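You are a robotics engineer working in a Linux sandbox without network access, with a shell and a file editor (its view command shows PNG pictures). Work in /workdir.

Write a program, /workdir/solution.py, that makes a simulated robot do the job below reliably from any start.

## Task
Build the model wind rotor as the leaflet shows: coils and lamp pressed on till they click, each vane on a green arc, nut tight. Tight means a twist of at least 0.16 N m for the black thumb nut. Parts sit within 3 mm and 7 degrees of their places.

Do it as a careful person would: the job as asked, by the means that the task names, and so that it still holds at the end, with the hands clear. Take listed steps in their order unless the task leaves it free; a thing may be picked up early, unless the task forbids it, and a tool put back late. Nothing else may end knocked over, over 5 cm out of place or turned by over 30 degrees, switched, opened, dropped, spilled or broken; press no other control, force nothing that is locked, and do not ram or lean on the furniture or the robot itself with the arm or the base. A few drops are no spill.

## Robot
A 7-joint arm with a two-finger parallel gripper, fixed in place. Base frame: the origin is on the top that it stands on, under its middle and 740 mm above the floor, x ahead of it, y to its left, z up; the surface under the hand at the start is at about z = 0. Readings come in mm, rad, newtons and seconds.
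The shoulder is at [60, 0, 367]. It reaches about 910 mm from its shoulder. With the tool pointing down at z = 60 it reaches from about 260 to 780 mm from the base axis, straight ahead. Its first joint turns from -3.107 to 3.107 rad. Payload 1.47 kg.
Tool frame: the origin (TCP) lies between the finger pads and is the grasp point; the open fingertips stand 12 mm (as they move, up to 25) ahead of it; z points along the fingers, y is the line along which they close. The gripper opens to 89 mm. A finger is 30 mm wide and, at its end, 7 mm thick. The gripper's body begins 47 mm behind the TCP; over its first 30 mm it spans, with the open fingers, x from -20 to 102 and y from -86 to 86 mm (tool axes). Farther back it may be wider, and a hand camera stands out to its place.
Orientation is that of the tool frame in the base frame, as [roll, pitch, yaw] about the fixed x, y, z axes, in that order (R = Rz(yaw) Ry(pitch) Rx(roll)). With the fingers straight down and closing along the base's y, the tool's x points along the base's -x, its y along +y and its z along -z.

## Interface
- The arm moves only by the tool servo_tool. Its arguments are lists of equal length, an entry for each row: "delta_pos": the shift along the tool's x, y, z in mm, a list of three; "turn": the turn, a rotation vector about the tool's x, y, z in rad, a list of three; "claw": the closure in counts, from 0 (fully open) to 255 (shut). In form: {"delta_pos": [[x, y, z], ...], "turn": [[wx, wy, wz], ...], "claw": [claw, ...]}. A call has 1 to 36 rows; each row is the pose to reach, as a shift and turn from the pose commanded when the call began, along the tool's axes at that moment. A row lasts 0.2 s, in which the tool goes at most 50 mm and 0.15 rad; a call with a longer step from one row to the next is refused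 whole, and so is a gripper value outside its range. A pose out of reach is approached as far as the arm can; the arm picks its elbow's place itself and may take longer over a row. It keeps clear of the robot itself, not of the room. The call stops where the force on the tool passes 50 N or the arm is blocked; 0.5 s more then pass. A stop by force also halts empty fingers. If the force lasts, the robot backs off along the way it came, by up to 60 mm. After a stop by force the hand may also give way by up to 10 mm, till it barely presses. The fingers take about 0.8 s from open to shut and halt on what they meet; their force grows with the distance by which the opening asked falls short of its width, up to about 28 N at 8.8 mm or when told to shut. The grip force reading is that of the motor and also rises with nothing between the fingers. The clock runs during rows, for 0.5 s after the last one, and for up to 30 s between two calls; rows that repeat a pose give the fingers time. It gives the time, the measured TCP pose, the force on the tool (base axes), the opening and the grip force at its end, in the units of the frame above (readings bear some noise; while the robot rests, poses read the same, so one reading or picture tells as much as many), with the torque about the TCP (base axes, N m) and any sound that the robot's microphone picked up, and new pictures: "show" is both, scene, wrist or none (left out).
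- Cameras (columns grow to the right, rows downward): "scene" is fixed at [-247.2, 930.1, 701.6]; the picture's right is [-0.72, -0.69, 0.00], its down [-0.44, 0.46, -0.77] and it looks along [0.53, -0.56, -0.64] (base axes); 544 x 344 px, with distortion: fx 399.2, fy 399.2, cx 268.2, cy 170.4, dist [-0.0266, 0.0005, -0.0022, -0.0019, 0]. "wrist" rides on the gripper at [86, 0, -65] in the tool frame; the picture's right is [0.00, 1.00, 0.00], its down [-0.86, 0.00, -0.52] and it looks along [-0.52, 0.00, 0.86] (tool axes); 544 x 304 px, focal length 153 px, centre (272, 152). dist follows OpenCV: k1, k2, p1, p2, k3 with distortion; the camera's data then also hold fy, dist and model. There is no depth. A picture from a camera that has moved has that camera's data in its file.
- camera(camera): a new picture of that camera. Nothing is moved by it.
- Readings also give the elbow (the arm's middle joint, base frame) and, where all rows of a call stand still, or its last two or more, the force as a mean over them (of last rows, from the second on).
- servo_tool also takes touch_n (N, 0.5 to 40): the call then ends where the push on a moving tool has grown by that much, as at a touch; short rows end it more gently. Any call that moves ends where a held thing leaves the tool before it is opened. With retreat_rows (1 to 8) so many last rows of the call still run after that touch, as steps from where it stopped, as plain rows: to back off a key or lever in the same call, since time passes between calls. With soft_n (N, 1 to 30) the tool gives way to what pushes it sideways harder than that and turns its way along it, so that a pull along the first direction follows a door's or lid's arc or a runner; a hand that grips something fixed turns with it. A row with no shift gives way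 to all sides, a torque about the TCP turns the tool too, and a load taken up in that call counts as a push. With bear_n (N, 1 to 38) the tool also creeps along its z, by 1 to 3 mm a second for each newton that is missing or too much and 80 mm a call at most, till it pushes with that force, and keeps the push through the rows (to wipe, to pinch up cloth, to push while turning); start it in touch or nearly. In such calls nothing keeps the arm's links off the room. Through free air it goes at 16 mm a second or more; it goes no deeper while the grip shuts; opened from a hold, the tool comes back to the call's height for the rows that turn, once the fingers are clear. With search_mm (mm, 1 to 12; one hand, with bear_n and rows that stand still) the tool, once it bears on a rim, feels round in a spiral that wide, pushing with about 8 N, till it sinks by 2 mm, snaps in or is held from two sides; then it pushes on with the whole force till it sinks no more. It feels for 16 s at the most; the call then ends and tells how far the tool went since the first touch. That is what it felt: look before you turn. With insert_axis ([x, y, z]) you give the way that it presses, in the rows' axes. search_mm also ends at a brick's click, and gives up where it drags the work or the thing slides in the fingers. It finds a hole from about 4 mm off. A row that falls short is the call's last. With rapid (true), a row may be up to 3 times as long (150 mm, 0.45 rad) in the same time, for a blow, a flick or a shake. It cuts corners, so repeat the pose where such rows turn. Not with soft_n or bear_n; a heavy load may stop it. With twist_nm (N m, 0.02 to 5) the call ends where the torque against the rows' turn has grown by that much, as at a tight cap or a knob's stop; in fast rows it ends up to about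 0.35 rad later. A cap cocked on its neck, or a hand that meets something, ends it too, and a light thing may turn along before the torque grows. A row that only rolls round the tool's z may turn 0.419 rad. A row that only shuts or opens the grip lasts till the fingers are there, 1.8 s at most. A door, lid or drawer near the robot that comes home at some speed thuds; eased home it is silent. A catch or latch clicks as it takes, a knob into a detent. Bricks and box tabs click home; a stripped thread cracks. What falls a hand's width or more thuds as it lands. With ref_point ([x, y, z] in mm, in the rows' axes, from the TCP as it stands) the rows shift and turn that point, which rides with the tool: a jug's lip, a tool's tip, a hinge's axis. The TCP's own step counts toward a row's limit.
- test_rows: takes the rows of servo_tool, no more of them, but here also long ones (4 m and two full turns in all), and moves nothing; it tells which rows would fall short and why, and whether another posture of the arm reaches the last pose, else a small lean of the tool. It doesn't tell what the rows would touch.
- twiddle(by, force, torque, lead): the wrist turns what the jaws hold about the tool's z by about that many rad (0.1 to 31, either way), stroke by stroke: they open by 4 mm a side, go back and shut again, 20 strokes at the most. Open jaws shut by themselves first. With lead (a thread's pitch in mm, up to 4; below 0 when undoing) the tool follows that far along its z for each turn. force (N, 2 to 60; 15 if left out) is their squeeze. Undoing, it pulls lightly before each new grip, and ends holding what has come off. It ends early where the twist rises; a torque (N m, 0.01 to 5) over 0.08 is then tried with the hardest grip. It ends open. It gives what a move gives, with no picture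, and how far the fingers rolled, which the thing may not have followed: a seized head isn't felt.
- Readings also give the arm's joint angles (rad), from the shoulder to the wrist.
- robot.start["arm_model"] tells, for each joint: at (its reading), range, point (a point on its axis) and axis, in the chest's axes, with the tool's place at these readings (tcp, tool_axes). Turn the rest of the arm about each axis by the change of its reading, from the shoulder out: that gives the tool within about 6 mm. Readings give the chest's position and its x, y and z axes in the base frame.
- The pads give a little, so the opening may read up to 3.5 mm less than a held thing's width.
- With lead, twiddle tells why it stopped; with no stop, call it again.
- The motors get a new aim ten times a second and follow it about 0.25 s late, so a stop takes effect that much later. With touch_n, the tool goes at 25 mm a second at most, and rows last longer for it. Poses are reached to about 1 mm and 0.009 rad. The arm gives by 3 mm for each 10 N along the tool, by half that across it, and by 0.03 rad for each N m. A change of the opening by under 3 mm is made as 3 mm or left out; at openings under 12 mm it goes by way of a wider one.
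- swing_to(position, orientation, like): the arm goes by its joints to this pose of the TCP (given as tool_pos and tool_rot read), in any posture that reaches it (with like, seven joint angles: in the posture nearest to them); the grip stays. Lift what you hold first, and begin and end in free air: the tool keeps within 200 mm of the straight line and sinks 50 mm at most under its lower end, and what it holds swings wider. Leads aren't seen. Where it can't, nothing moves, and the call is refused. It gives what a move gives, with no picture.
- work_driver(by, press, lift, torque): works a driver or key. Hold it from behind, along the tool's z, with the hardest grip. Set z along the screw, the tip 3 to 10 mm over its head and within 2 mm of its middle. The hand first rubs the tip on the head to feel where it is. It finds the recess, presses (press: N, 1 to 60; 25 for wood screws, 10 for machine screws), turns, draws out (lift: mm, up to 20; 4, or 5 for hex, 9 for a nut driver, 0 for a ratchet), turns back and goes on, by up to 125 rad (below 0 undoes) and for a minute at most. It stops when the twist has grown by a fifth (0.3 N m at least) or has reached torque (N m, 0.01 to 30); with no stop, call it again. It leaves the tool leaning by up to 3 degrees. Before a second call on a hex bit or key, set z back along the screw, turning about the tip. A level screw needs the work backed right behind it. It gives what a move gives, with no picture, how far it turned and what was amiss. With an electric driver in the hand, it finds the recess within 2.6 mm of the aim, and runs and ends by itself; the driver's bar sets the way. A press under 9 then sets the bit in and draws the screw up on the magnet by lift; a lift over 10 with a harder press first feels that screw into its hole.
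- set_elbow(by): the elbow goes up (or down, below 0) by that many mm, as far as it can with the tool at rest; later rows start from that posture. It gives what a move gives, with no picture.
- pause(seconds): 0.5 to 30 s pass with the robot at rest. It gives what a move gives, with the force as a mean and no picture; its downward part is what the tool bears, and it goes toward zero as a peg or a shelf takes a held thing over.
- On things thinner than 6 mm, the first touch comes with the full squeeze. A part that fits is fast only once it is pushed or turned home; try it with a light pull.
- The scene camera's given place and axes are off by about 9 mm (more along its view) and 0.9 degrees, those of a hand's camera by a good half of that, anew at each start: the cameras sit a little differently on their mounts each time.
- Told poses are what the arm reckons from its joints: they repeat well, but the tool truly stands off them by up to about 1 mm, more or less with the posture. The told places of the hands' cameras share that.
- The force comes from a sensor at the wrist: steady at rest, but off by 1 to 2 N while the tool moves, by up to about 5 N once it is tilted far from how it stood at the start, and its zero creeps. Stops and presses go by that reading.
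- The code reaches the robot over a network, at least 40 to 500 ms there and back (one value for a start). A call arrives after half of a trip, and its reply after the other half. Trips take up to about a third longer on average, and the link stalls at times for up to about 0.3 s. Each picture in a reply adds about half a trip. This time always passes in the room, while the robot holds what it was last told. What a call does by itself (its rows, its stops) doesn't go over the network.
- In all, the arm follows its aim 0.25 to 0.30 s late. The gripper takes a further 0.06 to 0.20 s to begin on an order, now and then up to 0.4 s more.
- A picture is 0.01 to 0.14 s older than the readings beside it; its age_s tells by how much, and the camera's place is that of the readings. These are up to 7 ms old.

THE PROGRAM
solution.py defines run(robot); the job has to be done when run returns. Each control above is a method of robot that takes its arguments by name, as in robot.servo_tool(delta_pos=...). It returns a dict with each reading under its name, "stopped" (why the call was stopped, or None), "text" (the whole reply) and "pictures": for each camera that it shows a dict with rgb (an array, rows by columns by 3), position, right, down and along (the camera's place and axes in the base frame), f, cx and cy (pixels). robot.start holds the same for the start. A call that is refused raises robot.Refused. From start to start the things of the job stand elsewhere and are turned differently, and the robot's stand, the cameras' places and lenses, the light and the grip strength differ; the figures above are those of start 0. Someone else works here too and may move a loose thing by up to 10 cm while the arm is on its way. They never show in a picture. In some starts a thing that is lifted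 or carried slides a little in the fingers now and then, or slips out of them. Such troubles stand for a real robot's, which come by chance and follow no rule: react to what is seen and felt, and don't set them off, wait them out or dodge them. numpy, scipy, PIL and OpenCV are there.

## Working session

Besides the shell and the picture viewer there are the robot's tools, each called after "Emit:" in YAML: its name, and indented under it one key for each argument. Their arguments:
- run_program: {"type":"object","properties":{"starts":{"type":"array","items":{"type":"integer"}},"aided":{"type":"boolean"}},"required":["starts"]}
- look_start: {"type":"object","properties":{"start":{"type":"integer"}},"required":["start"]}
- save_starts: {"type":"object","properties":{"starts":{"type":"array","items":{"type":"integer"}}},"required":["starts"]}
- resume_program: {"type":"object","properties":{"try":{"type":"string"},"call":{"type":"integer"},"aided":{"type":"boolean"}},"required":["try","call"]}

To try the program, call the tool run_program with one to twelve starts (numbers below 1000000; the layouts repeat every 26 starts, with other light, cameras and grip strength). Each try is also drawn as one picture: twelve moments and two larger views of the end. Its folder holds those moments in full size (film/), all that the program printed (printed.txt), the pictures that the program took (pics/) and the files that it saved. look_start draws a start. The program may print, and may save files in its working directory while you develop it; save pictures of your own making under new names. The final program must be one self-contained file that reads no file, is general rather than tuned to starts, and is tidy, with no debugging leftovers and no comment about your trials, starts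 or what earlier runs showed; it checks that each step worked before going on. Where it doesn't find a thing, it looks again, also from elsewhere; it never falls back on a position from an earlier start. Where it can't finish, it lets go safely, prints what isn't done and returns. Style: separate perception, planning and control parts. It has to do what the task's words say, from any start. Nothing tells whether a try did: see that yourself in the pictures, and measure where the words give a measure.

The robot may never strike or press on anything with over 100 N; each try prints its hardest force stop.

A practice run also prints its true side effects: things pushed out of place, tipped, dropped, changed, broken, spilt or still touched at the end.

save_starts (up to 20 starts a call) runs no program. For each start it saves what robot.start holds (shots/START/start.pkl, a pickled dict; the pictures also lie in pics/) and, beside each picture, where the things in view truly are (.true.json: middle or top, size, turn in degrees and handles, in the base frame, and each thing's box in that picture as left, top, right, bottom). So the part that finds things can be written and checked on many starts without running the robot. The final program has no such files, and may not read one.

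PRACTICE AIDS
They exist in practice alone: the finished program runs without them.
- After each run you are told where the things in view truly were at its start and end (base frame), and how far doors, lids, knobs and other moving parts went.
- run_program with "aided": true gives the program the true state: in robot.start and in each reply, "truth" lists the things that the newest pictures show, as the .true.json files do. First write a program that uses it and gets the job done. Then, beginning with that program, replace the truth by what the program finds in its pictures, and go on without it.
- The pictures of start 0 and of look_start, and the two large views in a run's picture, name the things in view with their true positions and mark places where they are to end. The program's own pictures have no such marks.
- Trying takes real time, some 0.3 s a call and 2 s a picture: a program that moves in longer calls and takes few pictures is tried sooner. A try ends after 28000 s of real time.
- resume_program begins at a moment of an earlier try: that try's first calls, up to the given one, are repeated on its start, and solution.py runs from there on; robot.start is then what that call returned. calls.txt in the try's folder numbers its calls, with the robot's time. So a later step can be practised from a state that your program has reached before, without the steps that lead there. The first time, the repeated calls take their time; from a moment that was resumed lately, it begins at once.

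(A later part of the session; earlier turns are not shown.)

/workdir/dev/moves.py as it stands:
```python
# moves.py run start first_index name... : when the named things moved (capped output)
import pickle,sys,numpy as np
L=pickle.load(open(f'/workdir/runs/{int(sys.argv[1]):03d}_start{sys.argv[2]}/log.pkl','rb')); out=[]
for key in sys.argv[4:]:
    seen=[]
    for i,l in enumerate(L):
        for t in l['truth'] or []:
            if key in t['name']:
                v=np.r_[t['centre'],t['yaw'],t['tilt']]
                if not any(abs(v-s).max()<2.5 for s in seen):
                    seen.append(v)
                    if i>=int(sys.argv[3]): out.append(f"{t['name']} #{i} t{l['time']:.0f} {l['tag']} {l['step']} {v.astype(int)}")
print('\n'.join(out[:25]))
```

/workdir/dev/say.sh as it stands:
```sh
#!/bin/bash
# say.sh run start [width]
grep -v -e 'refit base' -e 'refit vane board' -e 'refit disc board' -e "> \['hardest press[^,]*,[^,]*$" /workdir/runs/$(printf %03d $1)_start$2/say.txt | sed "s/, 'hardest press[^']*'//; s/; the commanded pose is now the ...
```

```bash
cd /workdir && cat src/d_qgrips.py
```

```text
# ======================================================================================
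# Planning: grips, places and viewpoints
# ======================================================================================

PLAY = 10  # how much wider than a part the fingers open


class Grip:
    """The tool's pose in an upright part's frame, given by how far out and up a corner of the fingertips lies."""

    def __init__(self, width, lean, out, up, corner=15, side=0, cost=0.0, roll=0, aside=0):
        axes = tool_down((0, 0, 0), side * DEG, lean * DEG)
        self.pose = shifted(axes, heading(side * DEG) * out + EY * aside + EZ * up - carry(axes, (corner, 0, finger_tip(width))))
        self.pose, self.width, self.cost = self.pose @ spin(EZ * roll * DEG), width, cost


class Grasp:
    """A way to take a thing: a grip, from which the tool may be skewed as far as the shutting fingers put right."""

    def __init__(self, thing, grip, pose, skew):
        self.thing, self.grip, self.cost = thing, grip, grip.cost + 4 * abs(skew) + abs((pose @ grip.pose)[2, 1])
        self.opening = grip.width / math.cos(skew) + 30 * abs(math.tan(skew)) + PLAY
        self.hold = inverse(thing.pose) @ turned(pose @ grip.pose, EZ * skew, carry(pose @ grip.pose, EZ * 20))
        self.held = inverse(grip.pose)

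    @property
    def pose(self):
        return self.thing.pose @ self.hold

    def above(self, distance):
        """The pose from which the open fingers come down on both sides of the thing."""
        return shifted(self.pose, unit(EZ - self.pose[:3, 1] * self.pose[2, 1]) * distance)


def chord_grips(leans, ups, rolls=(0, 12, -12, 25, -25)):
    """Grips on a vane's two posts, also with the pads turned about its length."""
    return [Grip(2 * (POST * math.cos(turn * DEG) + POST_RADIUS), lean, -depth - POST * abs(math.sin(turn * DEG)), up, -15, side + turn,
                 abs(lean - leans[0][0]) / 40 + 1.5 / depth + abs(up - ups[0]) / 60 + (turn / 20) ** 2, roll)
            for lean, roll in leans for depth in (8, 3, 1.3) for up in ups for side in (90, -90) for turn in rolls]


CHORD_GRIPS = chord_grips([(45, 0), (32, 0), (56, 0), (54, 180)], (22, 33, 10))
TOP_GRIPS = [Grip(20, lean, -9 * math.tan(lean * DEG), VANE_END - 18, 0, side, abs(abs(lean) - 12) / 60 + side / 400,
                  aside=(VANE_APEX - POST_RADIUS) / 2) for lean in (12, -12, 0, 20, -20) for side in (0, 180)]
GRIPS = {LAMP: [Grip(21, 0, 15, 4), Grip(21, 18, 15, 1, cost=0.1)]
         + [Grip(21, lean, out + less, -3, cost=abs(lean - 35) / 60 + less / 6 + 0.2, roll=roll)
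            for lean, out, roll in ((35, 16, 0), (45, 13, 0), (55, 9, 0), (54, 9, 180)) for less in (0, 2, 4)],
         COIL: [Grip(26, 20, 12, 2), Grip(26, 33, 14, 2, cost=0.2)],
         BEARING: [Grip(22, 33, 14, 5)], DISC: [Grip(22, 33, 15, 10.5)], WHITE_PLATE: [Grip(32, 33, 15, 7.5)],
         TUBE: [Grip(18, 33, 16, 40), Grip(18, 45, 14, 40, cost=0.4)], VANE: TOP_GRIPS,
         GREEN_PLATE: [Grip(28, lean, 15, 8, side=side, cost=lean / 30) for lean in (0, 10) for side in range(0, 90, 15)],
         COLLAR: [Grip(22, 0, 15, 2), Grip(22, 10, 13, 1.5, cost=0.3)], NUT: [Grip(30, 0, 15, 3)]}
PRESSING = [Grip(0, 0, 15, 0), Grip(0, 20, 0, 0, cost=0.2), Grip(0, 33, 0, 0, cost=0.5)]
LEANS = list(itertools.product((0, 20, 35, 50), (0, 180)))
PULLING = [Grip(0, lean, 0, 0, cost=abs(lean - 20) / 60, roll=roll) for lean, roll in LEANS]


def vane_probes(spread, count):
    """Offsets at which to try a vane's pins, the likeliest first, given how far it may be off along, across and in degrees."""
    grid = itertools.product(np.arange(-6, 7, 1.5), np.arange(-3, 4, 1.5), range(-8, 9, 4))
    return [flat_pose((x, y, 0), twist * DEG) for x, y, twist in sorted(grid, key=lambda off: norm(np.divide(off, spread)))[:count]]


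CHORD_PROBES, TOP_PROBES = vane_probes((0.6, 1.1, 3.3), 17), vane_probes((2.2, 0.75, 1.5), 19)
PLATE_PROBES = [spin(EZ * twist * DEG) for twist in (0, 1.2, -1.2, 2.4, -2.4, 3.6, -3.6, 4.8, -4.8)]


@functools.lru_cache(maxsize=None)
def standing_grips(shape):
    """Grips with which a part can be stood on a free place, however it stands or lies now."""
    if shape is VANE:
        return CHORD_GRIPS
    usual = GRIPS[shape][0]
    up = carry(usual.pose, (15, 0, finger_tip(usual.width)))[2]
    grips = [Grip(usual.width, lean, min(15, 0.5 * (shape.height - up) / math.tan(lean * DEG + 0.01)), up, cost=lean / 60, roll=roll)
             for lean, roll in LEANS]
    for lean, roll in itertools.product((35, 45, 55), (0, 180)) if shape.radius < 16 else ():
        out = 30 * math.cos(lean * DEG) + 1.5 - shape.radius
        up = min(8, shape.height / 2 - 1) - out * math.tan(lean * DEG)
        grips.append(Grip(usual.width, lean, out, up, cost=1 + abs(lean - 45) / 40, roll=roll))
    return grips


@functools.lru_cache(maxsize=None)
def laying_grips(shape):
    """Grips with which a part that lies can be laid on a free place."""
    if shape is VANE:
        leans = [(90, 0), (90, 180), (72, 0), (72, 180), (40, 180)]
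        return CHORD_GRIPS + chord_grips(leans, (15, 40, 60), (0, 12, -12, 25, -25, 38, -38))
    across = [Grip(GRIPS[shape][0].width, 90 - lean, -depth, shape.height / 2 + up - lean / 5, -15, 0, lean / 60 + 2 / depth, roll)
              for lean, roll in LEANS for depth in (shape.radius - 2.5, 3) for up in (15, 6)]
    lengthwise = [Grip(shape.height, 90, -depth, shape.height / 2, 0, 0, 0.3 + abs(aside) / 20 + 0.5 / depth, roll, aside)
                  for roll in (90, -90) for aside in (0, 6, -6, 10, -10) for depth in (shape.radius - 3, 0.5)]
    return across + lengthwise


def alike(thing):
    """The poses at which a thing looks and fits as it does at its own."""
    if thing.shape is VANE:
        return [thing.pose, thing.pose @ spin(EY * math.pi)]
    if thing.shape in SLABS:
        return [thing.pose @ turn for turn in turns(4)]
    poses = [thing.pose]
    if thing.shape is not LAMP:
        poses.append(thing.pose @ make_pose(EZ * thing.shape.height, rotation(EX * math.pi)))
    if thing.upright:
        return [pose @ turn for pose in poses for turn in turns(24) if pose[2, 2] > 0]
    return [make_pose(place_of(pose), axes_from(pose[:3, 2], EZ)) @ spin(EZ * roll * DEG)
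            for pose in poses for roll in (0, 14, -14, 28, -28)]


def effort(scene, poses, opening, ignore=()):
    """How tight and awkward these poses are for the hand and the arm; infinite where they won't do."""
    total = 0.0
    for pose in poses:
        room = scene.clearance(pose, opening, None, 20, ignore)
        if room < 0.3:
            return math.inf
        total += 3 / (room + 1) - 3 / 21 + strain(posture(pose))
    return total / len(poses) + sum(max(np.divide(difference(poses[0], mishap), (170, 0.45))) < 1 for mishap in scene.mishaps)


def best_first(options, effort_of):
    """Yields the items of (cost, item) pairs by cost plus effort, and works an effort out only when it matters."""
    heap = sorted((cost, k, False, item) for k, (cost, item) in enumerate(options))
    while heap and heap[0][0] < math.inf:
        cost, k, whole, item = heapq.heappop(heap)
        if whole:
            yield item
        else:
            heapq.heappush(heap, (cost + effort_of(item), k, True, item))


class Goal:
    """Seats on an anchor, how high above them a part first meets a pin or a hole, and how high it is let go."""

    def __init__(self, anchor, seats, rise, drop=0.0):
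        self.anchor, self.seats, self.rise, self.drop = anchor, seats, rise, drop

    def seat_of(self, thing, slack=0):
        """The pose of the seat on which the thing has come down, if any."""
        height = 3.2 if thing.shape in (VANE, GREEN_PLATE) else 7.5
        for pose in (self.anchor.pose @ seat for seat in self.seats):
            off = thing.middle - carry(pose, thing.shape.middle)
            if thing.upright and norm(off[:2]) < 3.5 + slack and -6 - slack < off[2] < height + slack:
                return pose
        return None

    def ranked(self, scene, load, opening):
        """Yields (effort, seat) for the seats that the load can be brought to, the best first."""
        def total(k):
            efforts[k] = effort(scene, column(ends[k], heights), opening)
            return efforts[k]

        heights, efforts = np.linspace(self.drop, self.rise + 10, 3 + int(self.rise / 30)), {}
        ends = [self.anchor.pose @ seat @ inverse(load.pose) for seat in self.seats]
        postures = [posture(shifted(end, EZ * self.drop)) for end in ends]
        for k in best_first([(strain(joints), k) for k, joints in enumerate(postures) if joints is not None], total):
            if scene.is_open(shifted(ends[k], EZ * heights[-1]), opening, load):
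                yield efforts[k], self.seats[k]

    def effort(self, scene, shape, grip):
        """The least effort of bringing a part in this grip to a seat."""
        return next(self.ranked(scene, Thing(shape, inverse(grip.pose)), grip.width + PLAY), [math.inf])[0]


def all_grasps(thing, grips, most_skew):
    return [Grasp(thing, grip, pose, skew * DEG) for pose in alike(thing) for grip in grips
            if (pose @ grip.pose)[2, 2] < -0.3 for skew in ([0] if thing.upright else range(-most_skew, most_skew + 1, 13))]


def taking_effort(scene, grasp):
    taking = effort(scene, [grasp.above(distance) for distance in (0.7, 8, 25, 50)], grasp.opening, [grasp.thing])
    shutting = np.arange(grasp.grip.width, grasp.opening - 3, 12) if taking < math.inf else ()
    return taking if all(scene.is_free([grasp.above(0.7)], opening, None, 0.3, [grasp.thing]) for opening in shutting) else math.inf


def grasps(scene, things, grips, goal, most_skew, most_cost=math.inf):
    """Yields the grasps with which one of the things can be brought to the goal, the best first."""
    @functools.lru_cache(maxsize=None)
    def placing(thing, grip):
        return goal.effort(scene.without(thing), thing.shape, grip)

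    def total(grasp):
        taking = taking_effort(scene, grasp)
        return taking + placing(grasp.thing, grasp.grip) if taking < math.inf else taking

    options = [(grasp.cost, grasp) for thing in things if not scene.covers(thing)
               for grasp in all_grasps(thing, grips, most_skew) if grasp.cost < most_cost]
    return (grasp for grasp in itertools.islice(best_first(options, total), 30) if scene.is_open(grasp.above(45), grasp.opening))


def stopover(scene, shape, anchor, seats, grips, rise, drop):
    """A goal made of those seats that are free and from which one of the grips takes the part again."""
    def serves(thing):
        return (scene.room(thing, 5, scene.all(TABLE, VANE_BOARD, DISC_BOARD)) >= 5
                and any(taking_effort(scene, grasp) < 2.5 + len(scene.mishaps) for grasp in all_grasps(thing, grips, 0)))

    return Goal(anchor, [seat for seat in seats if serves(Thing(shape, anchor.pose @ seat))], rise, drop)


def crowding(scene, points, spared=None):
    """How hemmed in these places are: about 1 where the hand just has room."""
    total = 0
    for thing in scene.things[1:]:
        is_board = thing.shape in (VANE_BOARD, DISC_BOARD)
        room = np.min([solid.distance(carry(inverse(thing.pose), points)) for solid in thing.shape.solids[is_board:]], 0)
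        total += (min(130, 45 + thing.top[2] * (not is_board)) / room.clip(1)) ** 4 * (thing is not spared)
    return total


def remoteness(points):
    return abs(apart(points, SHOULDER) - 430) / 120


def free_spots(scene, near):
    """The three handiest flat places with room round them, among the things on the table."""
    grid = np.array([(x, y, 0.0) for x, y in itertools.product(*(range(low, high, 15) for low, high in zip(*WORKSPACE)))])
    known = Delaunay(np.concatenate([thing.points[:, :2] for thing in scene.all(STAND, VANE_BOARD, DISC_BOARD)]))
    grid = grid[known.find_simplex(grid[:, :2]) >= 0]
    grid[:, 2] = scene.floor(grid)
    bother = apart(grid, near) / 400 + remoteness(grid) ** 2 + crowding(scene, grid) + 100 * (grid[:, 2] > BOARD_TOP + 1)
    spots = []
    for _ in range(3):
        spots.append(make_pose(grid[bother.argmin()]))
        bother[apart(grid, place_of(spots[-1])) < 60] = math.inf
    return spots


def pulls(scene, thing):
    """Yields (pose of the shut fingers on the thing, shift) for sliding it to a handier place, the best first."""
    def bother(shift):
        return remoteness(thing.middle + shift) ** 3 + crowding(scene, thing.middle + shift, thing) ** 0.5

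    def slides(shift):
        way = steps(thing.pose, shifted(thing.pose, shift), 3, 1)
        return all(Thing(thing.shape, shifted(pose, EZ)).gap(other, 0.1) > least for other, least in gaps.items() for pose in way)

    def frees(shift):
        moved = Thing(thing.shape, shifted(thing.pose, shift))
        return any(taking_effort(rest, grasp) < 1.5 for grasp in all_grasps(moved, sure, 0))

    rest = scene.without(thing)
    sure = [grip for grip in {*standing_grips(thing.shape), *laying_grips(thing.shape)} if grip.cost < 0.9]
    gaps = {other: thing.gap(other, 0.1) - 0.7 for other in rest.things[1:] if other.shape is not BACKDROP}
    shifts = [heading(azimuth(thing.pose[:3, 2]) + angle) * length for angle in np.arange(0, 360, 10) * DEG for length in (12, 25, 50, 100)]
    crests = [thing.top + thing.pose[:3, 2] * along for along in ((0, 28, -28) if thing.shape is VANE else [0])]
    touches = [(finger.cost, make_pose(crest) @ turn @ finger.pose) for finger in PULLING for turn in turns(24) for crest in crests]
    freeing = filter(frees, filter(slides, sorted(shifts, key=lambda shift: bother(shift) / bother(0) + norm(shift) / 150)))
    better = filter(slides, [shift for shift in sorted(shifts, key=bother) if bother(shift) < bother(0)])
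    for shift in itertools.chain(itertools.islice(freeing, 8), itertools.islice(better, 8)):
        def trouble(pose):
            return effort(scene, column(pose, (0, -4, 30)) + [shifted(pose, shift * share) for share in (0.3, 0.6, 1)], 0, [thing])

        ahead = [(cost - carry(pose, EZ * finger_tip(0)) @ unit(shift) / 60, pose) for cost, pose in touches]
        yield from ((pose, shift) for pose in itertools.islice(best_first(ahead, trouble), 2))


def detours(scene, things, goal=None):
    """Yields (things, grips, stopover, most skew) for bringing one of the things to where it stands, or lies, better."""
    shape, spots = things[0].shape, free_spots(scene, things[0].middle)
    onward = [grip for grip in GRIPS[shape] if not goal or goal.effort(scene.without(*things), shape, grip) < math.inf]
    if shape is VANE:
        stand = stopover(scene, shape, scene.all(VANE_BOARD)[0], HOLDER_SEATS, onward, PIN_LENGTH, 0)
    else:
        stand = stopover(scene, shape, scene.table, [spot @ turn for spot in spots for turn in turns(12)], onward, 9, 9)
    yield things, standing_grips(shape), stand, 0 if shape is VANE else 13
    lying = [thing for thing in things if not thing.upright]
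    if lying:
        as_now = shifted(lying[0].pose, -at_height(lying[0].middle, lying[0].points[:, 2].min()))
        seats = [spot @ turn @ pose for spot in spots for turn in turns(8) for pose in lying_poses(shape) + alike(Thing(shape, as_now))[:2]]
        handy = sorted(standing_grips(shape), key=lambda grip: grip.cost)[:20]
        yield lying, laying_grips(shape), stopover(scene, shape, scene.table, seats, handy, 6, 6), 13 if shape is VANE else 26


def turnings(scene, goal):
    """Yields (grasp on a built vane, angle) for turning the rotor, if the goal's seats on it are hard to reach as it stands."""
    def motion(angle):
        return turned(np.eye(4), EZ * angle, goal.anchor.middle)

    def placing(angle):
        scene.shift(goal.anchor, motion(angle))
        least = min(grip.cost + goal.effort(scene, VANE, grip) for grip in TOP_GRIPS)
        scene.shift(goal.anchor, motion(-angle))
        return least

    def turning(option):
        grasp, angle = option
        way = [motion(angle * share) @ grasp.above(height) for share in (1 / 3, 2 / 3, 1) for height in (0, 50)]
        return taking_effort(scene, grasp) + effort(scene, way, grasp.opening, scene.built(VANE))

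    now = placing(0)
    after = {angle: placing(angle) for angle in np.array([30, -30, 60, -60, 90, -90]) * DEG if now > 1.5}
    options = [(least + abs(angle) / 3 + grasp.cost, (grasp, angle)) for angle, least in after.items() if least + 1 < now
               for vane in scene.built(VANE) for grasp in all_grasps(vane, TOP_GRIPS, 0)]
    return best_first(options, turning)


def viewpoints(point, height, offset, joints):
    """Yields tool poses that high above the point and that far beside it, the handiest first."""
    def bother(pose):
        angles = posture(pose)
        return math.inf if angles is None else strain(angles) + 0.3 * abs(angles[6] - joints[6])

    outward, options = azimuth(point - SHOULDER), []
    for side, lean in itertools.product(outward + np.arange(-150, 151, 30) * DEG, np.array([0, 15, 30, 45, -20, -35]) * DEG):
        pose = tool_down(point + EZ * height - heading(side) * offset, side)
        options.append((3 * abs(lean), turned(pose, heading(outward - math.pi / 2) * lean, point)))
    return best_first(options, bother)
```

```bash
cd /workdir && cat dev/f.sh; dev/f.sh 031 130 1150 2420 200 | grep -v "no route" | grep -v "sink" | cut -c1-200 | head -120; python3 dev/moves.py 031 130 0 vane | head -40
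```

```text
#!/bin/bash
# f.sh run start t0 t1 [width]
/workdir/dev/say.sh $1 $2 ${5:-170} | awk -v a=$3 -v b=$4 '$1>=a && $1<=b' | grep -v -e "> \['stopped: touch" | awk '$3=="sink"{n++; last=$0; next} {if(n){print last " x" n; n=0} print} END{if(n)print last " x" n}'
rotor vane #0 t0 sweep -1 [329 715  18  74  90]
rotor vane #0 t0 sweep -1 [394 447  18  27  99]
rotor vane #0 t0 sweep -1 [477 725  15 -91  90]
rotor vane #0 t0 sweep -1 [436 601  18 -94  93]
rotor vane #97 t1092 over 10 [336 654  73 -89 179]
rotor vane #98 t1252 refresh 10 [ 341  631  141 -137  134]
rotor vane #99 t1256 refresh 10 [299 636 141 133 134]
rotor vane #100 t1268 over 10 [335 656  73 -83 179]
rotor vane #103 t1444 over 10 [ 80 470  56 178 134]
rotor vane #104 t1459 inspect 10 [ 80 470  10 175  90]
rotor vane #107 t1492 over 10 [335 656  74  91   1]
rotor vane #108 t1507 inspect 10 [335 656  57  90   0]
rotor vane #111 t1542 over 10 [291 294 115 131   1]
rotor vane #112 t1560 review 10 [291 295 100 131   0]
rotor vane #117 t1614 over 11 [ 81 470  29  86  93]
rotor vane #118 t1629 inspect 11 [ 82 469  10  87  90]
rotor vane #121 t1668 over 11 [335 655  73  97   1]
rotor vane #122 t1681 seated 11 [336 656  57  93   1]
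rotor vane #126 t1731 over 11 [359 231 115 -49   1]
rotor vane #127 t1748 review 11 [359 230 100 -49   0]
rotor vane #133 t1815 inspect 12 [354 711  18  74  90]
rotor vane #135 t1859 inspect 12 [426 758  10 -90  90]
rotor vane #143 t1953 inspect 12 [342 713  18  74  90]
rotor vane #145 t1985 inspect 12 [346 712  18  72  90]
rotor vane #149 t2064 inspect 12 [327 775  10 -90  90]grep: /workdir/runs/025_start130/say.txt: No such file or directory
```

View /workdir/runs/031_start130/film.png

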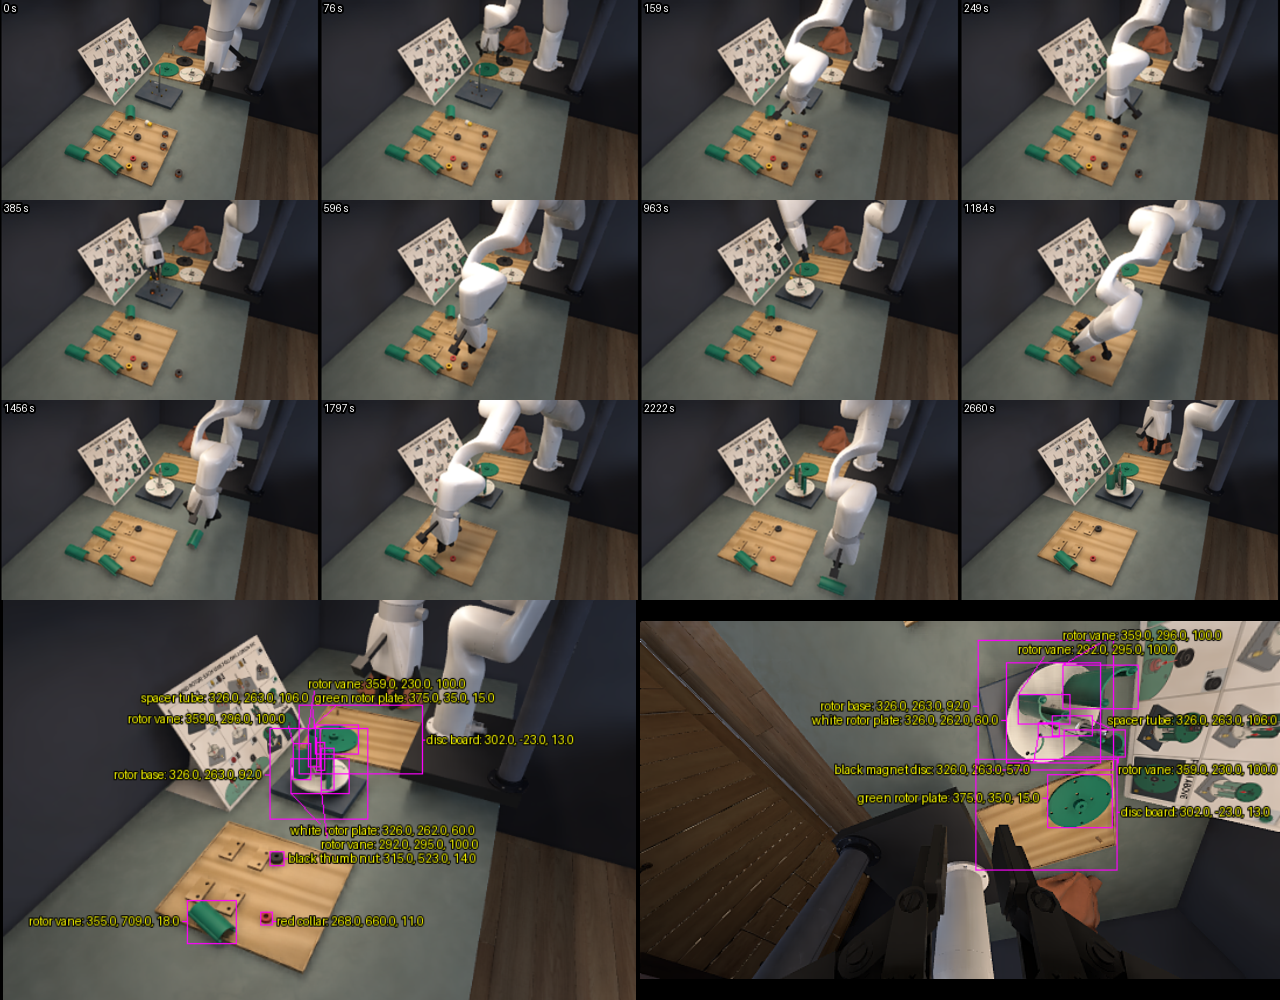

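```bash
cd /workdir && dev/f.sh 31 130 1750 2420 200 | grep -v "no route" | grep -v "sink" | cut -c1-200 | head -90; cat dev/why.py | head -40
```

```text
1752 #128 refit white plate 0.6 0.6 [0.2 0.2 0 ] -0.21 ERR[0.6 0.2 0 ] yaw 0.5 tilt 0
1752 #128 review 0.66 [0.2 -0.7 -2 ] 0.22 ERR[0.4 0.5 0 ] yaw -0.2 tilt 0
1752 #128 ===== 12 vane
1775 #130 inspect vane -> vane 0.8 [477.3 725.1 14.6] [-2.9 -4.2 -0.8]  ERR[0.3 0.1 -0.4] yaw 0.4 tilt 90
1785 #132 inspect vane -> vane 0.85 [329.6 717.1 18 ] [0.3 -0.4 -0.2]  ERR[-0.4 0.1 -0 ] yaw -0.6 tilt 90
1798 #132 pull [359.3 714 57 ] [0.2 0.3 -0.9] [24 -7.2 0 ]
1802 #132 pressing [0.1 0.2 -1.3] [0.3 -0.3 2.9]
1804 #132 pulled [23.7 -6.5 -1.8] [-0.1 0.5 3.1]
1819 #134 inspect vane -> vane 0.85 [353.6 710.6 17.8] [0.3 -0.3 -0.2]  ERR[-0.4 -0.4 -0.2] yaw -0.4 tilt 90
1840 #134 pull [449.3 716.1 52.7] [0 0.8 -0.6] [-86 51 0]
1843 #134 pressing [0.2 0.1 -0.8] [0.8 0 3.4]
1848 #134 pulled [-86 50.9 -2.8] [1 0 0.7]
1867 #136 inspect vane -> vane 0.11 [396.6 759.3 27.5] [5.3 -17 13 ]  ERR[-29.4 1.3 17.5] yaw 45.9 tilt 90
1867 #136 SETBACK the vane can't be taken
1902 #140 inspect vane -> vane 0.84 [353.6 710.9 17.5] [0 0.6 0.4]  ERR[-0.4 -0.1 -0.5] yaw -0.4 tilt 90
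1915 #142 inspect vane -> vane 0.66 [425.8 757.7 10 ] [0.4 0.9 -1 ]  ERR[-0.2 -0.3 0 ] yaw 0.4 tilt 90
1937 #142 pull [326.8 724.5 57 ] [-0 0.3 -0.9] [-11.9 1.3 0 ]
1940 #142 pressing [0.1 0.3 -1.3] [0.6 0 2.7]
1942 #142 pulled [-11.5 1.8 -1.6] [0.6 0.2 3 ]
1956 #144 inspect vane -> vane 0.87 [341.7 713.1 17.3] [0.2 0.7 -1.4]  ERR[-0.3 0.1 -0.7] yaw -0.3 tilt 90
1969 #144 pull [372.6 709.2 56.7] [0.2 0.2 -0.9] [6.7 -10 0 ]
1973 #144 pressing [0.2 0.4 -1.1] [0.2 -0.3 2.8]
1974 #144 pulled [6 -9.4 -1.8] [-0.5 0.9 2.7]
1989 #146 inspect vane -> vane 0.84 [345.7 711.8 17.9] [-2.3 8.2 -0.6]  ERR[-0.3 -0.2 -0.1] yaw 0.1 tilt 90
2006 #146 pull [375.1 708.1 56.7] [0.2 0.3 -0.9] [11.4 -3.7 0 ]
2010 #146 pressing [0.6 0.2 -1.1] [0.2 -0.7 2.8]
2012 #146 pulled [11.3 -3.2 -1.7] [-0.4 0.6 3.2]
2026 #148 inspect vane -> vane 0.85 [354.7 709.2 17.7] [-2.1 0.4 -0.1]  ERR[-0.3 0.2 -0.3] yaw -0.5 tilt 90
2044 #148 pull [391.2 750.9 48 ] [0.5 0.5 -0.6] [-98.6 16.6 0 ]
2048 #148 pressing [-0.1 0.5 -1.2] [0.4 -0.5 3.5]
2053 #148 pulled [-98 17.2 -1.3] [1.6 -0.3 4 ]
2072 #150 inspect vane -> vane 0.85 [326.9 775.2 9.6] [-1 0.4 -0.5]  ERR[-0.1 0.2 -0.4] yaw 0.5 tilt 90
2090 #150 pull [298.9 773.1 48.8] [-0 0.6 -0.8] [-98.3 -18.2 0 ]
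2094 #150 pressing [0.5 0.2 -0.4] [0.5 0 3.2]
2099 #150 pulled [-97.2 -18 -0.7] [1.6 -0.4 3.7]
2114 #152 inspect vane -> vane 0.77 [228.2 755.6 10.6] [-1.2 -1.9 0.7]  ERR[0.2 -0.4 0.6] yaw 0.3 tilt 90
2132 #152 pull [200.2 761.1 48.7] [-0 0.3 -0.9] [-100 -0.6 0 ]
2135 #152 pressing [-0 0.3 -0.8] [0.2 -0.3 2.7]
2140 #152 pulled [-100 -0.1 -1.1] [0.4 0.3 3.2]
2153 #154 inspect vane -> vane 0.76 [128.1 756 10.7] [-0.2 0.4 0.2]  ERR[0.1 -0 0.7] yaw 0.4 tilt 90
2168 #154 pull [97.3 760.7 49.4] [-0.2 0.3 -0.9] [-93.7 -34.8 0 ]
2172 #154 pressing [0.2 0.5 -1.8] [0 -0.8 2.9]
2177 #154 pulled [-93.4 -34.1 -1.7] [0.9 1 2.9]
2191 #156 inspect vane -> vane 0.88 [33.9 720.9 10 ] [-0.7 -0.9 -0.7]  ERR[-0.1 -0.1 -0 ] yaw -0.5 tilt 90
2204 #156 pull [1 723.5 48.8] [-0.3 0.2 -0.9] [0.4 -50 0 ]
2208 #156 pressing [0.1 0.9 -1.1] [0 0.1 2.8]
2211 #156 pulled [0.9 -49.7 -1.1] [0 0.4 3.3]
2222 #158 inspect vane -> vane 0.86 [34.5 672.2 10.2] [-0.5 1.7 -0.4]  ERR[0.5 0.2 0.2] yaw -0.5 tilt 90
2233 #159 pre 0.85 ERR[0.5 0.2 0.2] yaw -0.5 tilt 90 [1.3 1.3 0 0.8 0.8 1.4 -2.1] cost 0.73 0.7
2242 #159 gripped 43.7 [1.4 -0.1 -1.1] [0.2 0.5 2.6]
2244 #159 SETBACK the vane didn't get into the hand the right way
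2252 #161 track vane board 0.49 0.51 [-0.2 -0.2 0 ] 
2252 #161 load [76, 76, 0, 0] [-0 -0 0] [0 -0 0] ERR[0.3 -0.4 0.9] yaw -1.2 tilt 135
2263 #162 load [68, 68, 0, 0] [-0 0 0] [-0 0 0] ERR[-1 0.3 0.7] yaw -1.8 tilt 179
2263 #162 refit holes 0.73 0.77 [-0.3 -0.4 -0 ] -0.0 
2285 #164 inspect vane -> vane 0.63 [335 655.9 57.3] [-0.4 -0.2 -0 ] level ERR[-1 -0.1 0.3] yaw -0.0 tilt 180
2294 #165 pre 0.71 ERR[-1 -0.1 0.3] yaw -0.0 tilt 180 [1.1 0.9 0 1.3 0.1 0.8 -0.5] cost 0.0 0.0
2302 #165 gripped 19.6 [0.8 0.1 0.1] [-0.2 0.3 0 ]
2317 #166 load [67, 67, 0, 0] [0 0 -0] [0 -0 0] ERR[0.2 0.6 0.7] yaw -0.3 tilt 179
2317 #166 refit white plate 0.64 0.79 [0.5 0.8 0 ] -0.88 ERR[0.9 0.7 0 ] yaw -0.1 tilt 0
2341 #168 refit white plate 0.46 0.64 [-0.5 -1.1 0 ] 1.09 ERR[-0.6 -0.1 0 ] yaw 1.0 tilt 0
2341 #168 review 0.47 [0.8 -0.2 -0.3] 0.09 ERR[-2.3 0 0 ] yaw 1.0 tilt 180
2341 #168 round vane 2 0.47 [0.8 1 -0 ] ERR[-0.4 -0.5 -0 ] yaw -0.2 tilt 0
2341 #168 ===== 13 vane
2357 #170 inspect vane -> vane 0.73 [355.2 709.1 18.5] [0.6 -0.1 0.6]  ERR[0.2 0.1 0.5] yaw -0.5 tilt 90
2357 #170 SETBACK the vane can't be taken
2385 #174 inspect vane -> vane 0.85 [354.8 709.2 17.8] [0.2 -0.2 -0.1]  ERR[-0.2 0.2 -0.2] yaw -0.4 tilt 90
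2385 #174 SETBACK the vane can't be taken
2410 #178 inspect vane -> vane 0.85 [354.9 709.2 17.5] [0.2 -0.3 -0.2]  ERR[-0.1 0.2 -0.5] yaw -0.4 tilt 90
2410 #178 SETBACK the vane can't be taken
# why.py points.pkl step shape : why no grasp
exec(open('/workdir/dev/lib.py').read()); import collections
NM={v.name:v for v in list(globals().values()) if isinstance(v,Shape)}
sc=DBG.scene(pickle.load(open(sys.argv[1],'rb'))[int(sys.argv[2])]); sh=NM[sys.argv[3]]
for t in sc.loose(sh):
    print(t.middle,'r',apart(t.middle,SHOULDER),'axis',t.pose[:3,2],'y',t.pose[:3,1],'covered',sc.covers(t))
    for th,grips,goal,sk in [([t],GRIPS[sh],None,13)]+list(detours(sc,[t])):
        G=all_grasps(t,grips,sk); C=collections.Counter(); 
        for g in G:
            r=[DBG.nearest(sc,g.above(d),g.opening,None,[t]) for d in (.7,8,25,50)]; bad=[x for x in r if x=='ik' or x!='ok' and float(x.split()[-1])<.3]
            C[bad[0].rsplit(' ',1)[0] if bad else 'shut' if taking_effort(sc,g)==math.inf else 'closed' if not sc.is_open(g.above(45),g.opening) else 'OK' if not goal or any(goal.ranked(sc,Thing(sh,inverse(g.grip.pose)),g.grip.width+PLAY)) else 'noplace']+=1
            if C['OK']>3: break
        print(len(G),goal and len(goal.seats),dict(C))
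```

```bash
cd /workdir && cat src/d_planning.py; sed -n 95,187p src/a_geometry.py
```

```text
# ======================================================================================
# Planning: the arm's postures, free room and routes
# ======================================================================================

SHOULDER = np.array([60.0, 0.0, 367.0])
UPPER_ARM, FOREARM, WRIST = np.array([[52.5, 0, 293], [-77.5, 0, 342.5], [-76, 0, 247]])
LOWEST_JOINTS = np.array([-2.9, -1.5, -1, 0.62, -1.5, -1.55, -2.97])
HIGHEST_JOINTS = np.array([2.9, 1.9, 1, 3.23, 1.5, 2.95, 2.97])
FOLDED = 3.155  # the elbow's end stop; the arm gets a little closer still by tilting its elbow aside
ARM_RADIUS, CEILING, ROUTE_MARGIN = 50.0, 310.0, 20.0
FOREARM_BALLS = np.concatenate([[(0, 30, 0), (0, -30, 0)], np.linspace((-77.5, 0, 70), FOREARM, 8)])
HOUSING_BALLS = np.array([(0, -48, 0), (0, -45, -40), (0, -25, -90)])
WRIST_BALLS = np.array([(-76, 0, -25), (-76, 0, 10), (-38, 0, 0)])
SLABS = {VANE_BOARD: BOARD_TOP, DISC_BOARD: BOARD_TOP, BASE: BASE_TOP, DISC: 8.6, WHITE_PLATE: PLATE, GREEN_PLATE: PLATE}
SIDESTEPS = [np.zeros(3)] + [heading(k * math.pi / 4) * length for length in (35, 70) for k in range(8)]


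def arm_chain(joints):
    """The middles of balls that fill the arm from its elbow on, and the tool's pose, at these joint angles."""
    turns = [rotation(axis * angle) for axis, angle in zip((EZ, EY, EZ, EY, EZ, EY, EZ), joints)]
    upper = turns[0] @ turns[1] @ turns[2]
    fore = upper @ turns[3]
    last = fore @ turns[4] @ turns[5]
    elbow = SHOULDER + upper @ UPPER_ARM
    wrist = elbow + fore @ FOREARM
    balls = [elbow + FOREARM_BALLS @ fore.T, wrist + HOUSING_BALLS @ (fore @ turns[4]).T, wrist + WRIST_BALLS @ last.T]
    return np.concatenate(balls), make_pose(wrist + last @ WRIST, last @ turns[6] * [-1, -1, 1])


def posture(pose):
    """The joint angles, elbow up and wrist unflipped, that give the tool this pose; else None."""
    x, y, z, tcp = pose[:3].T
    roll = np.linspace(-math.pi, math.pi, 121)
    offset = np.outer(np.cos(roll), x) - np.outer(np.sin(roll), y)
    wrist = tcp - WRIST[2] * z + WRIST[0] * offset - SHOULDER
    upper, fore, span = norm(UPPER_ARM), norm(FOREARM), norm(wrist)
    swing, slope = np.arctan2(wrist[:, 1], wrist[:, 0]), np.arccos(wrist[:, 2] / span)
    at_shoulder = np.arccos(((upper ** 2 + span ** 2 - fore ** 2) / (2 * upper * span)).clip(-1, 1))
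    at_wrist = np.arccos(((fore ** 2 + span ** 2 - upper ** 2) / (2 * fore * span)).clip(-1, 1))
    lift = slope - at_shoulder - math.atan2(UPPER_ARM[0], UPPER_ARM[2])
    pitch = slope + at_wrist - math.atan2(FOREARM[0], FOREARM[2])
    along = heading(swing) * np.sin(pitch)[:, None] + np.outer(np.cos(pitch), EZ)
    side, hinge = heading(swing + math.pi / 2), np.cross(offset, z)
    twist = np.arctan2((hinge * np.cross(along, side)).sum(1), (hinge * side).sum(1))
    bend = np.arctan2((offset * along).sum(1), along @ z)
    joints = np.column_stack([swing, lift, 0 * roll, pitch - lift, twist, bend, roll])
    misfit = (along * hinge).sum(1)
    roots = np.flatnonzero(misfit[:-1] * misfit[1:] <= 0)
    if not len(roots):
        return None
    k = roots[np.abs(twist[roots]).argmin()]
    found = joints[k] + (joints[k + 1] - joints[k]) * misfit[k] / (misfit[k] - misfit[k + 1] + 1e-15)
    return found if np.all((found > LOWEST_JOINTS) & (found < HIGHEST_JOINTS)) and norm(wrist[k, :2]) > 80 else None


def tool_down(position, side, lean=0.0):
    """The tool pointing down with its camera toward the heading side, and leaning that way."""
    return flat_pose(position, side) @ spin(EY * lean) @ spin(EX * math.pi)


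def high_posture(joints, radius):
    """A posture with the tool high up and pointing down, and the first and the last joint as in these."""
    raised = posture(tool_down(at_height(SHOULDER + EX * radius, CEILING), 0))
    return np.concatenate([joints[:1], raised[1:6], joints[6:]])


def strain(joints):
    """How awkward a posture is: 0 at ease, about 1 near a limit."""
    elbow = max(0, 1.1 - joints[3]) + 4 * max(0, joints[3] - 2.95) + 3 * (joints[3] > FOLDED)
    return elbow + (joints[4] / 1.3) ** 4 + 3 * max(0, 0.35 - abs(joints[5])) + (joints[6] / 2.9) ** 8


class Scene:
    """What is known to stand on the table, and the tool's poses at which something went wrong."""

    def __init__(self):
        self.table, self.stand = Thing(TABLE, np.eye(4)), Thing(STAND, np.eye(4))
        self.things, self.mishaps = [self.table, self.stand], []

    def all(self, *shapes):
        return [thing for thing in self.things if thing.shape in shapes]

    def loose(self, *shapes):
        return [thing for thing in self.all(*shapes) if not thing.carrier]

    def built(self, *shapes):
        return [thing for thing in self.all(*shapes) if thing.carrier]

    def without(self, *things):
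        rest = Scene()
        rest.things, rest.mishaps = [thing for thing in self.things if thing not in things], self.mishaps
        return rest

    def screens(self, thing):
        """The things that may hide this one."""
        return [other for other in self.things if other is not thing and other.shape not in (TABLE, BACKDROP, VANE_BOARD, DISC_BOARD)
                and apart(other.middle, thing.middle) < other.shape.size + thing.shape.size + 80]

    def shift(self, thing, motion):
        """Moves a thing and all that is built on it."""
        thing.pose = motion @ thing.pose
        for rider in self.things:
            if rider.carrier is thing:
                self.shift(rider, motion)

    def drag(self, board, motion):
        """Moves a board or the base, and all that lies on it or is built on it."""
        for thing in self.loose(*GRIPS):
            if thing.gap(board, 3) < 3:
                thing.pose, thing.views = motion @ thing.pose if self.floor(thing.middle) else thing.pose, []
        self.shift(board, motion)

    def floor(self, points):
        """The height of the topmost flat face under each point."""
        heights = np.zeros(np.shape(points)[:-1])
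        for slab in self.all(*SLABS):
            inside = slab.shape.solids[0].distance(carry(inverse(slab.pose), points) * [1, 1, 0] + EZ) < 0
            heights = np.maximum(heights, inside * (slab.pose[2, 3] + SLABS[slab.shape]))
        return heights

    def is_taken(self, thing):
        """Whether something known fills the place where this part is thought to be."""
        return (thing.points[:, 2].min() < -7 or any(thing.gap(other, 1) < -3 for other in self.all(BACKDROP))
                or any(thing.gap(other, 1) < -3 - 3 * (other.shape in SLABS) or norm(thing.middle - other.middle) < 8
                       for other in self.screens(thing) if other.shape is not BASE))

    def rest(self, thing):
        """Raises a thing that was seen to reach into what it lies on."""
        if not thing.level and not (thing.shape is VANE and thing.upright):
            depth = -min(thing.gap(floor, 0.1) for floor in self.all(TABLE, VANE_BOARD, DISC_BOARD))
            thing.pose = shifted(thing.pose, EZ * depth)

    def covers(self, thing):
        """Whether another loose thing lies on this one."""
        lifted = [Thing(thing.shape, shifted(thing.pose, EZ * height)) for height in (6, 12, 18)]
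        return any(other.middle[2] > thing.middle[2] and min(body.gap(other, 1) for body in lifted) < -0.8
                   for other in self.screens(thing) if not other.upright)

    def room(self, body, limit, ignore=()):
        for thing in self.things:
            if limit > 0 and thing not in ignore:
                limit = body.gap(thing, limit)
        return limit

    def clearance(self, pose, opening, load=None, limit=30.0, ignore=(), joints=None):
        """The free room round the hand, the arm and a load, which is a thing posed in the tool's frame."""
        joints = posture(pose) if joints is None else joints
        if joints is None:
            return -math.inf
        limit = self.room(Thing(hand_shape(round(opening)), pose), limit, ignore)
        if load:
            limit = self.room(Thing(load.shape, pose @ load.pose), limit, ignore)
        balls = arm_chain(joints)[0]
        for thing in self.things:
            if thing.pose[2, 3] + thing.shape.height > 100:
                room = thing.shape.distance(carry(inverse(thing.pose), balls), 90) - ARM_RADIUS
                limit = min(limit, 4 * room + 10 if thing.shape is BACKDROP else room)  # the backdrop has its own margin
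        return limit

    def is_free(self, poses, opening, load, margin, ignore=()):
        return all(self.clearance(pose, opening, load, margin, ignore) >= margin for pose in poses)

    def exits(self, pose, opening, load=None):
        """Ways into free room as (corner, end): straight up or, failing that, first aside."""
        margin = np.clip(self.clearance(pose, opening, load) - 1, 0.1, 5)
        for aside in SIDESTEPS:
            ends = [shifted(pose, aside)]
            if not self.is_free(steps(pose, ends[0], 18, 1), opening, load, margin):
                continue
            while ends[-1][2, 3] < CEILING - 5:
                above = shifted(ends[-1], EZ * min(45, CEILING - ends[-1][2, 3]))
                if not self.is_free(steps(ends[-1], above, 23, 1), opening, load, margin):
                    break
                ends.append(above)
            found = [(ends[0], end) for end in ends if self.is_free([end], opening, load, ROUTE_MARGIN)]
            if found:
                return found
        return []

    def route(self, start, goal, opening, load=None):
        """The lowest free way as (way out, legs by the joints, way in), or None."""
        def leg(first, last):
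            joints = np.linspace(first, last, 2 + int(norm((last - first) * [1.5, 1.5, 1, 1, 1, 1, 0.6]) / 0.11))
            return [arm_chain(angles)[1] for angles in joints[1:]]

        pairs = sorted(itertools.product(self.exits(start, opening, load), self.exits(goal, opening, load)),
                       key=lambda pair: sum(end[2, 3] ** 2 for _, end in pair))
        for stops, radius in [((), 0)] + list(itertools.product(([0.5], [0, 1]), (380, 300, 460))):
            for way_out, way_in in pairs:
                first, last = posture(way_out[1]), posture(way_in[1])
                postures = [first] + [high_posture(first + (last - first) * share, radius) for share in stops] + [last]
                legs = [leg(*ends) for ends in zip(postures, postures[1:])]
                legs[-1][-1] = way_in[1]
                if self.is_free(sum(legs, []), opening, load, ROUTE_MARGIN):
                    return way_out, legs, way_in
        return None

    def way_back(self, joints, opening, load=None):
        """Free postures that lead from an unusual posture to a usual one high up; none if there is no such way."""
        outward = azimuth(place_of(arm_chain(joints)[1]) - SHOULDER) * np.eye(7)[0]
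        ways = [np.linspace(joints, high_posture(outward, radius), 17)[1:] for radius in (380, 460, 300)]
        return next((way for way in ways if all(self.clearance(arm_chain(angles)[1], opening, load, joints=angles) > 10 for angles in way)), [])

    def is_open(self, pose, opening, load=None):
        """Whether a way leads from the pose to high above the table."""
        return self.route(pose, arm_chain(high_posture(posture(pose), 300))[1], opening, load) is not None


def turned(pose, vector, about):
    turn = rotation(vector)
    return make_pose(about + turn @ (pose[:3, 3] - about), turn @ pose[:3, :3])


def turns(count):
    return [spin(EZ * 2 * math.pi * k / count) for k in range(count)]


def column(pose, heights):
    return [shifted(pose, EZ * height) for height in heights]


def at_height(point, z):
    return np.array([point[0], point[1], z], float)


def apart(a, b):
    """Distance between points as seen from above."""
    return norm(np.asarray(a)[..., :2] - np.asarray(b)[..., :2])


def blend(a, b, share):
    turn = rotation(rotvec(b[:3, :3] @ a[:3, :3].T) * share)
    return make_pose(a[:3, 3] + (b[:3, 3] - a[:3, 3]) * share, turn @ a[:3, :3])


def difference(a, b):
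    """How far apart two poses are, in mm and in rad."""
    return norm(a[:3, 3] - b[:3, 3]), math.acos(np.clip(((a[:3, :3] * b[:3, :3]).sum() - 1) / 2, -1, 1))


def steps(a, b, length, turn):
    """Poses on the straight way from a to b, without a."""
    shift, angle = difference(a, b)
    count = max(1, math.ceil(max(shift / length, angle / turn)))
    return [blend(a, b, (k + 1) / count) for k in range(count)]


class Box:
    """A solid block."""

    def __init__(self, low, high, frame=np.eye(4)):
        self.low, self.high = np.minimum(low, high) * 1.0, np.maximum(low, high) * 1.0
        self.frame, self.into = frame, inverse(frame)

    def skeleton(self):
        ends, points = list(zip(self.low, self.high)), []
        for axis, (low, high) in enumerate(ends):
            along = np.linspace(low, high, min(10, 2 + int((high - low) / 6)))
            points += itertools.product(*ends[:axis], along, *ends[axis + 1:])
        return carry(self.frame, np.unique(points, axis=0))

    def hides(self, points, eye, skin):
        start = carry(self.into, points)
        way = carry(self.into, eye) - start + 1e-9
        a, b = (self.low + skin - start) / way, (self.high - skin - start) / way
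        return np.minimum(a, b).max(1).clip(0) < np.maximum(a, b).min(1).clip(None, 1)

    def distance(self, points):
        local = carry(self.into, points)
        out = np.maximum(self.low - local, local - self.high)
        return norm(out.clip(0)) + out.max(-1).clip(None, 0)


class Rod:
    """A solid cylinder along z."""

    def __init__(self, radius, low, high, at=(0, 0)):
        self.radius, self.low, self.high, self.at = radius, low, high, np.array(at[:2], float)

    def skeleton(self):
        around = np.linspace(0, 2 * math.pi, int(np.clip(self.radius, 3, 32)), endpoint=False)
        levels = np.linspace(self.low, self.high, min(20, 2 + int((self.high - self.low) / 10)))
        return np.concatenate([heading(around) * self.radius + at_height(self.at, z) for z in levels])

    def hides(self, points, eye, skin):
        start, way = points[:, :2] - self.at, eye - points + 1e-9
        a, b = (way[:, :2] ** 2).sum(1), (start * way[:, :2]).sum(1)
        root = np.sqrt((b * b - a * ((start ** 2).sum(1) - (self.radius - skin) ** 2)).clip(0))
        low = (self.low + skin - points[:, 2]) / way[:, 2]
        high = (self.high - skin - points[:, 2]) / way[:, 2]
        enter = np.maximum((-b - root) / a, np.minimum(low, high)).clip(0)
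        return enter < np.minimum((root - b) / a, np.maximum(low, high)).clip(None, 1)

    def distance(self, points):
        z = points[..., 2]
        out = np.stack([apart(points, self.at) - self.radius, np.maximum(self.low - z, z - self.high)], -1)
        return norm(out.clip(0)) + out.max(-1).clip(None, 0)
```

```bash
cd /workdir && cat dev/lib.py | head -60; OMP_NUM_THREADS=1 timeout 500 python3 dev/why.py runs/031_start130/points.pkl 13 vane; grep -E 'SETBACK|=====|pull ' runs/026_start104/say.txt | tail -40 | cut -c1-120
```

```text
import pickle,sys,glob,time
sys.path.insert(0,'/workdir/dev')
_f=['a_geometry','dbg']+sorted(g[13:-3] for g in glob.glob('/workdir/src/[b-z]_*.py'))
for _n in _f: exec(compile(open(f'/workdir/src/{_n}.py').read(),f'/workdir/src/{_n}.py','exec'))
def load(run,s): return pickle.load(open(f'/workdir/runs/{run:03d}_start{s}/log.pkl','rb'))
def sheet(ims,n,name='a'):
    ims=list(ims)
    while len(ims)%n: ims.append(ims[0]*0)
    cv2.imwrite(f'/workdir/v/{name}.png',np.vstack([np.hstack(ims[i:i+n]) for i in range(0,len(ims),n)])[...,::-1])
def swivel(q):
    e,w,T=arm_chain(q); a=unit(w-SHOULDER); up=unit(EZ-a*a[2]); e=e-SHOULDER
    return math.atan2(e@np.cross(a,up),e@up)
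SETS=[(11,s) for s in (2,6,16,25)]+[(12,s) for s in (26,27,29,31,34,37,38,43)]
SH=dict(base=BASE,bearing=BEARING,magnet=DISC,white=WHITE_PLATE,green=GREEN_PLATE,tube=TUBE,collar=COLLAR,coil=COIL,nut=NUT,lamp=LAMP); SH['rotor vane']=VANE; SH['vane board']=VANE_BOARD
def shape_of(name):
    for k,s in SH.items():
        if k in name: return s
def getviews(run,s):
    L=load(run,s); cam=Camera(L[0],L[0]['pose']); V=[]
    for i,l in enumerate(L):
        v=View(cam,l,l['opening']); v.tag=l['tag']; v.truth=l['truth']; v.i=i; V.append(v)
    return cam,V
def truths(V):
    T={}
    for v in V:
        for t in v.truth or []: T.setdefault((t['name'],tuple(t['centre'])),t)
    return list(T.values())
def flat_thing(t): return Thing(shape_of(t['name']),flat_pose(at_height(t['centre'],t['foot_top_z'][0]),t['yaw']*DEG))
def crop(v,thing,size=200,label='',dots=True,pad=5,others=(),gamma=.7):
    u=v.project(carry(thing.pose,thing.shape.points)); lo,hi=u.min(0).clip(0,544)-pad,u.max(0).clip(0,[544,304])+pad; c=(lo+hi)/2; s=size/(hi-lo).max()
    im=cv2.warpAffine(v.rgb,np.array([[s,0,size/2-s*c[0]],[0,s,size/2-s*c[1]]]),(size,size),flags=cv2.INTER_CUBIC)
    im=(255*(im.clip(0,255)/255.)**gamma).astype('u1')
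    if dots:
        for p in v.project(v.outline(thing,others)[0]):
            x,y=np.round((p-c)*s+size/2).astype(int)
            if 0<=x<size and 0<=y<size: im[y:y+1+(size>250),x:x+1+(size>250)]=(255,0,255)
    cv2.putText(im,label,(2,12),0,.4,(255,255,0)); return im
NM={v.name:v for v in list(globals().values()) if isinstance(v,Shape)}
def worlds():
    W={s%26:[Thing(NM[n],p) for n,p in r[1]] for s,r in pickle.load(open('/workdir/dev/stock.pkl','rb')).items() if s!=25}
    for f in sorted(glob.glob('/workdir/runs/*/points.pkl')):
        P=pickle.load(open(f,'rb'))
        if 1 in P and len(P[1]['things'])>=21: W[int(f.split('start')[1].split('/')[0].split('_')[0])%26]=DBG.scene(P[1]).things
    return W
def points(run,s): return pickle.load(open(f'/workdir/runs/{run:03d}_start{s}/points.pkl','rb'))
[354.68 709.16  17.93] r 767.9463225260616 axis [-0.95  0.32 -0.01] y [-0.05 -0.11  0.99] covered False
0 None {}
360 8 {'ik': 317, 'h-table': 42, 'h-vane b': 1}
2970 76 {'ik': 2325, 'h-table': 505, 'h-vane b': 140}
0.0 #-1 ===== -1 survey
103.6 #19 ===== 0 clear
103.6 #19 ===== 1 lamp
185.0 #25 ===== 2 coil
250.8 #31 ===== 3 coil
322.8 #37 ===== 4 coil
402.8 #43 ===== 5 coil
478.7 #49 ===== 6 bearing
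551.8 #55 ===== 7 magnet disc
607.7 #61 ===== 8 white plate
673.7 #67 ===== 9 spacer tube
724.4 #73 ===== 10 vane
819.6 #83 ===== 11 vane
850.3 #86 SETBACK the fingers missed the vane
1040.1 #97 SETBACK the vane doesn't stand in its holder
1121.5 #106 ===== 12 vane
1219.0 #116 pull [358.7 718.8 56.9] [ 0.2 0.3 -0.9] [24.2 -6.4 0. ]
1251.7 #118 pull [449.3 719.7 52.8] [ 0. 0.8 -0.6] [-85.5 51.9 0. ]
1276.5 #120 SETBACK the vane can't be taken
1528.8 #153 SETBACK the vane can't be taken
1637.8 #166 ===== 13 vane
1676.1 #168 pull [389.5 759.1 50.2] [ 0.5 0.5 -0.6] [-100. -2. 0.]
1705.4 #170 pull [296.7 758.4 49.9] [-0.1 0.6 -0.8] [-100. -2.3 0. ]
1738.3 #172 pull [195.2 762.5 48.9] [-0. 0.3 -0.9] [-100. -3. 0.]
1767.7 #174 pull [ 93.7 759.6 49.4] [-0.1 0.3 -0.9] [-97.9 -20.3 0. ]
1786.0 #176 SETBACK the vane can't be taken
1815.4 #180 pull [ -6. 737.6 49.8] [-0.2 0.2 -0.9] [ 3.1 -100. 0. ]
1914.6 #190 ===== 14 green plate
1964.3 #196 ===== 15 collar
2014.1 #202 ===== 16 thumb nut
2215.9 #206 ===== 17 end
2218.3 #206 ===== 17 end
```

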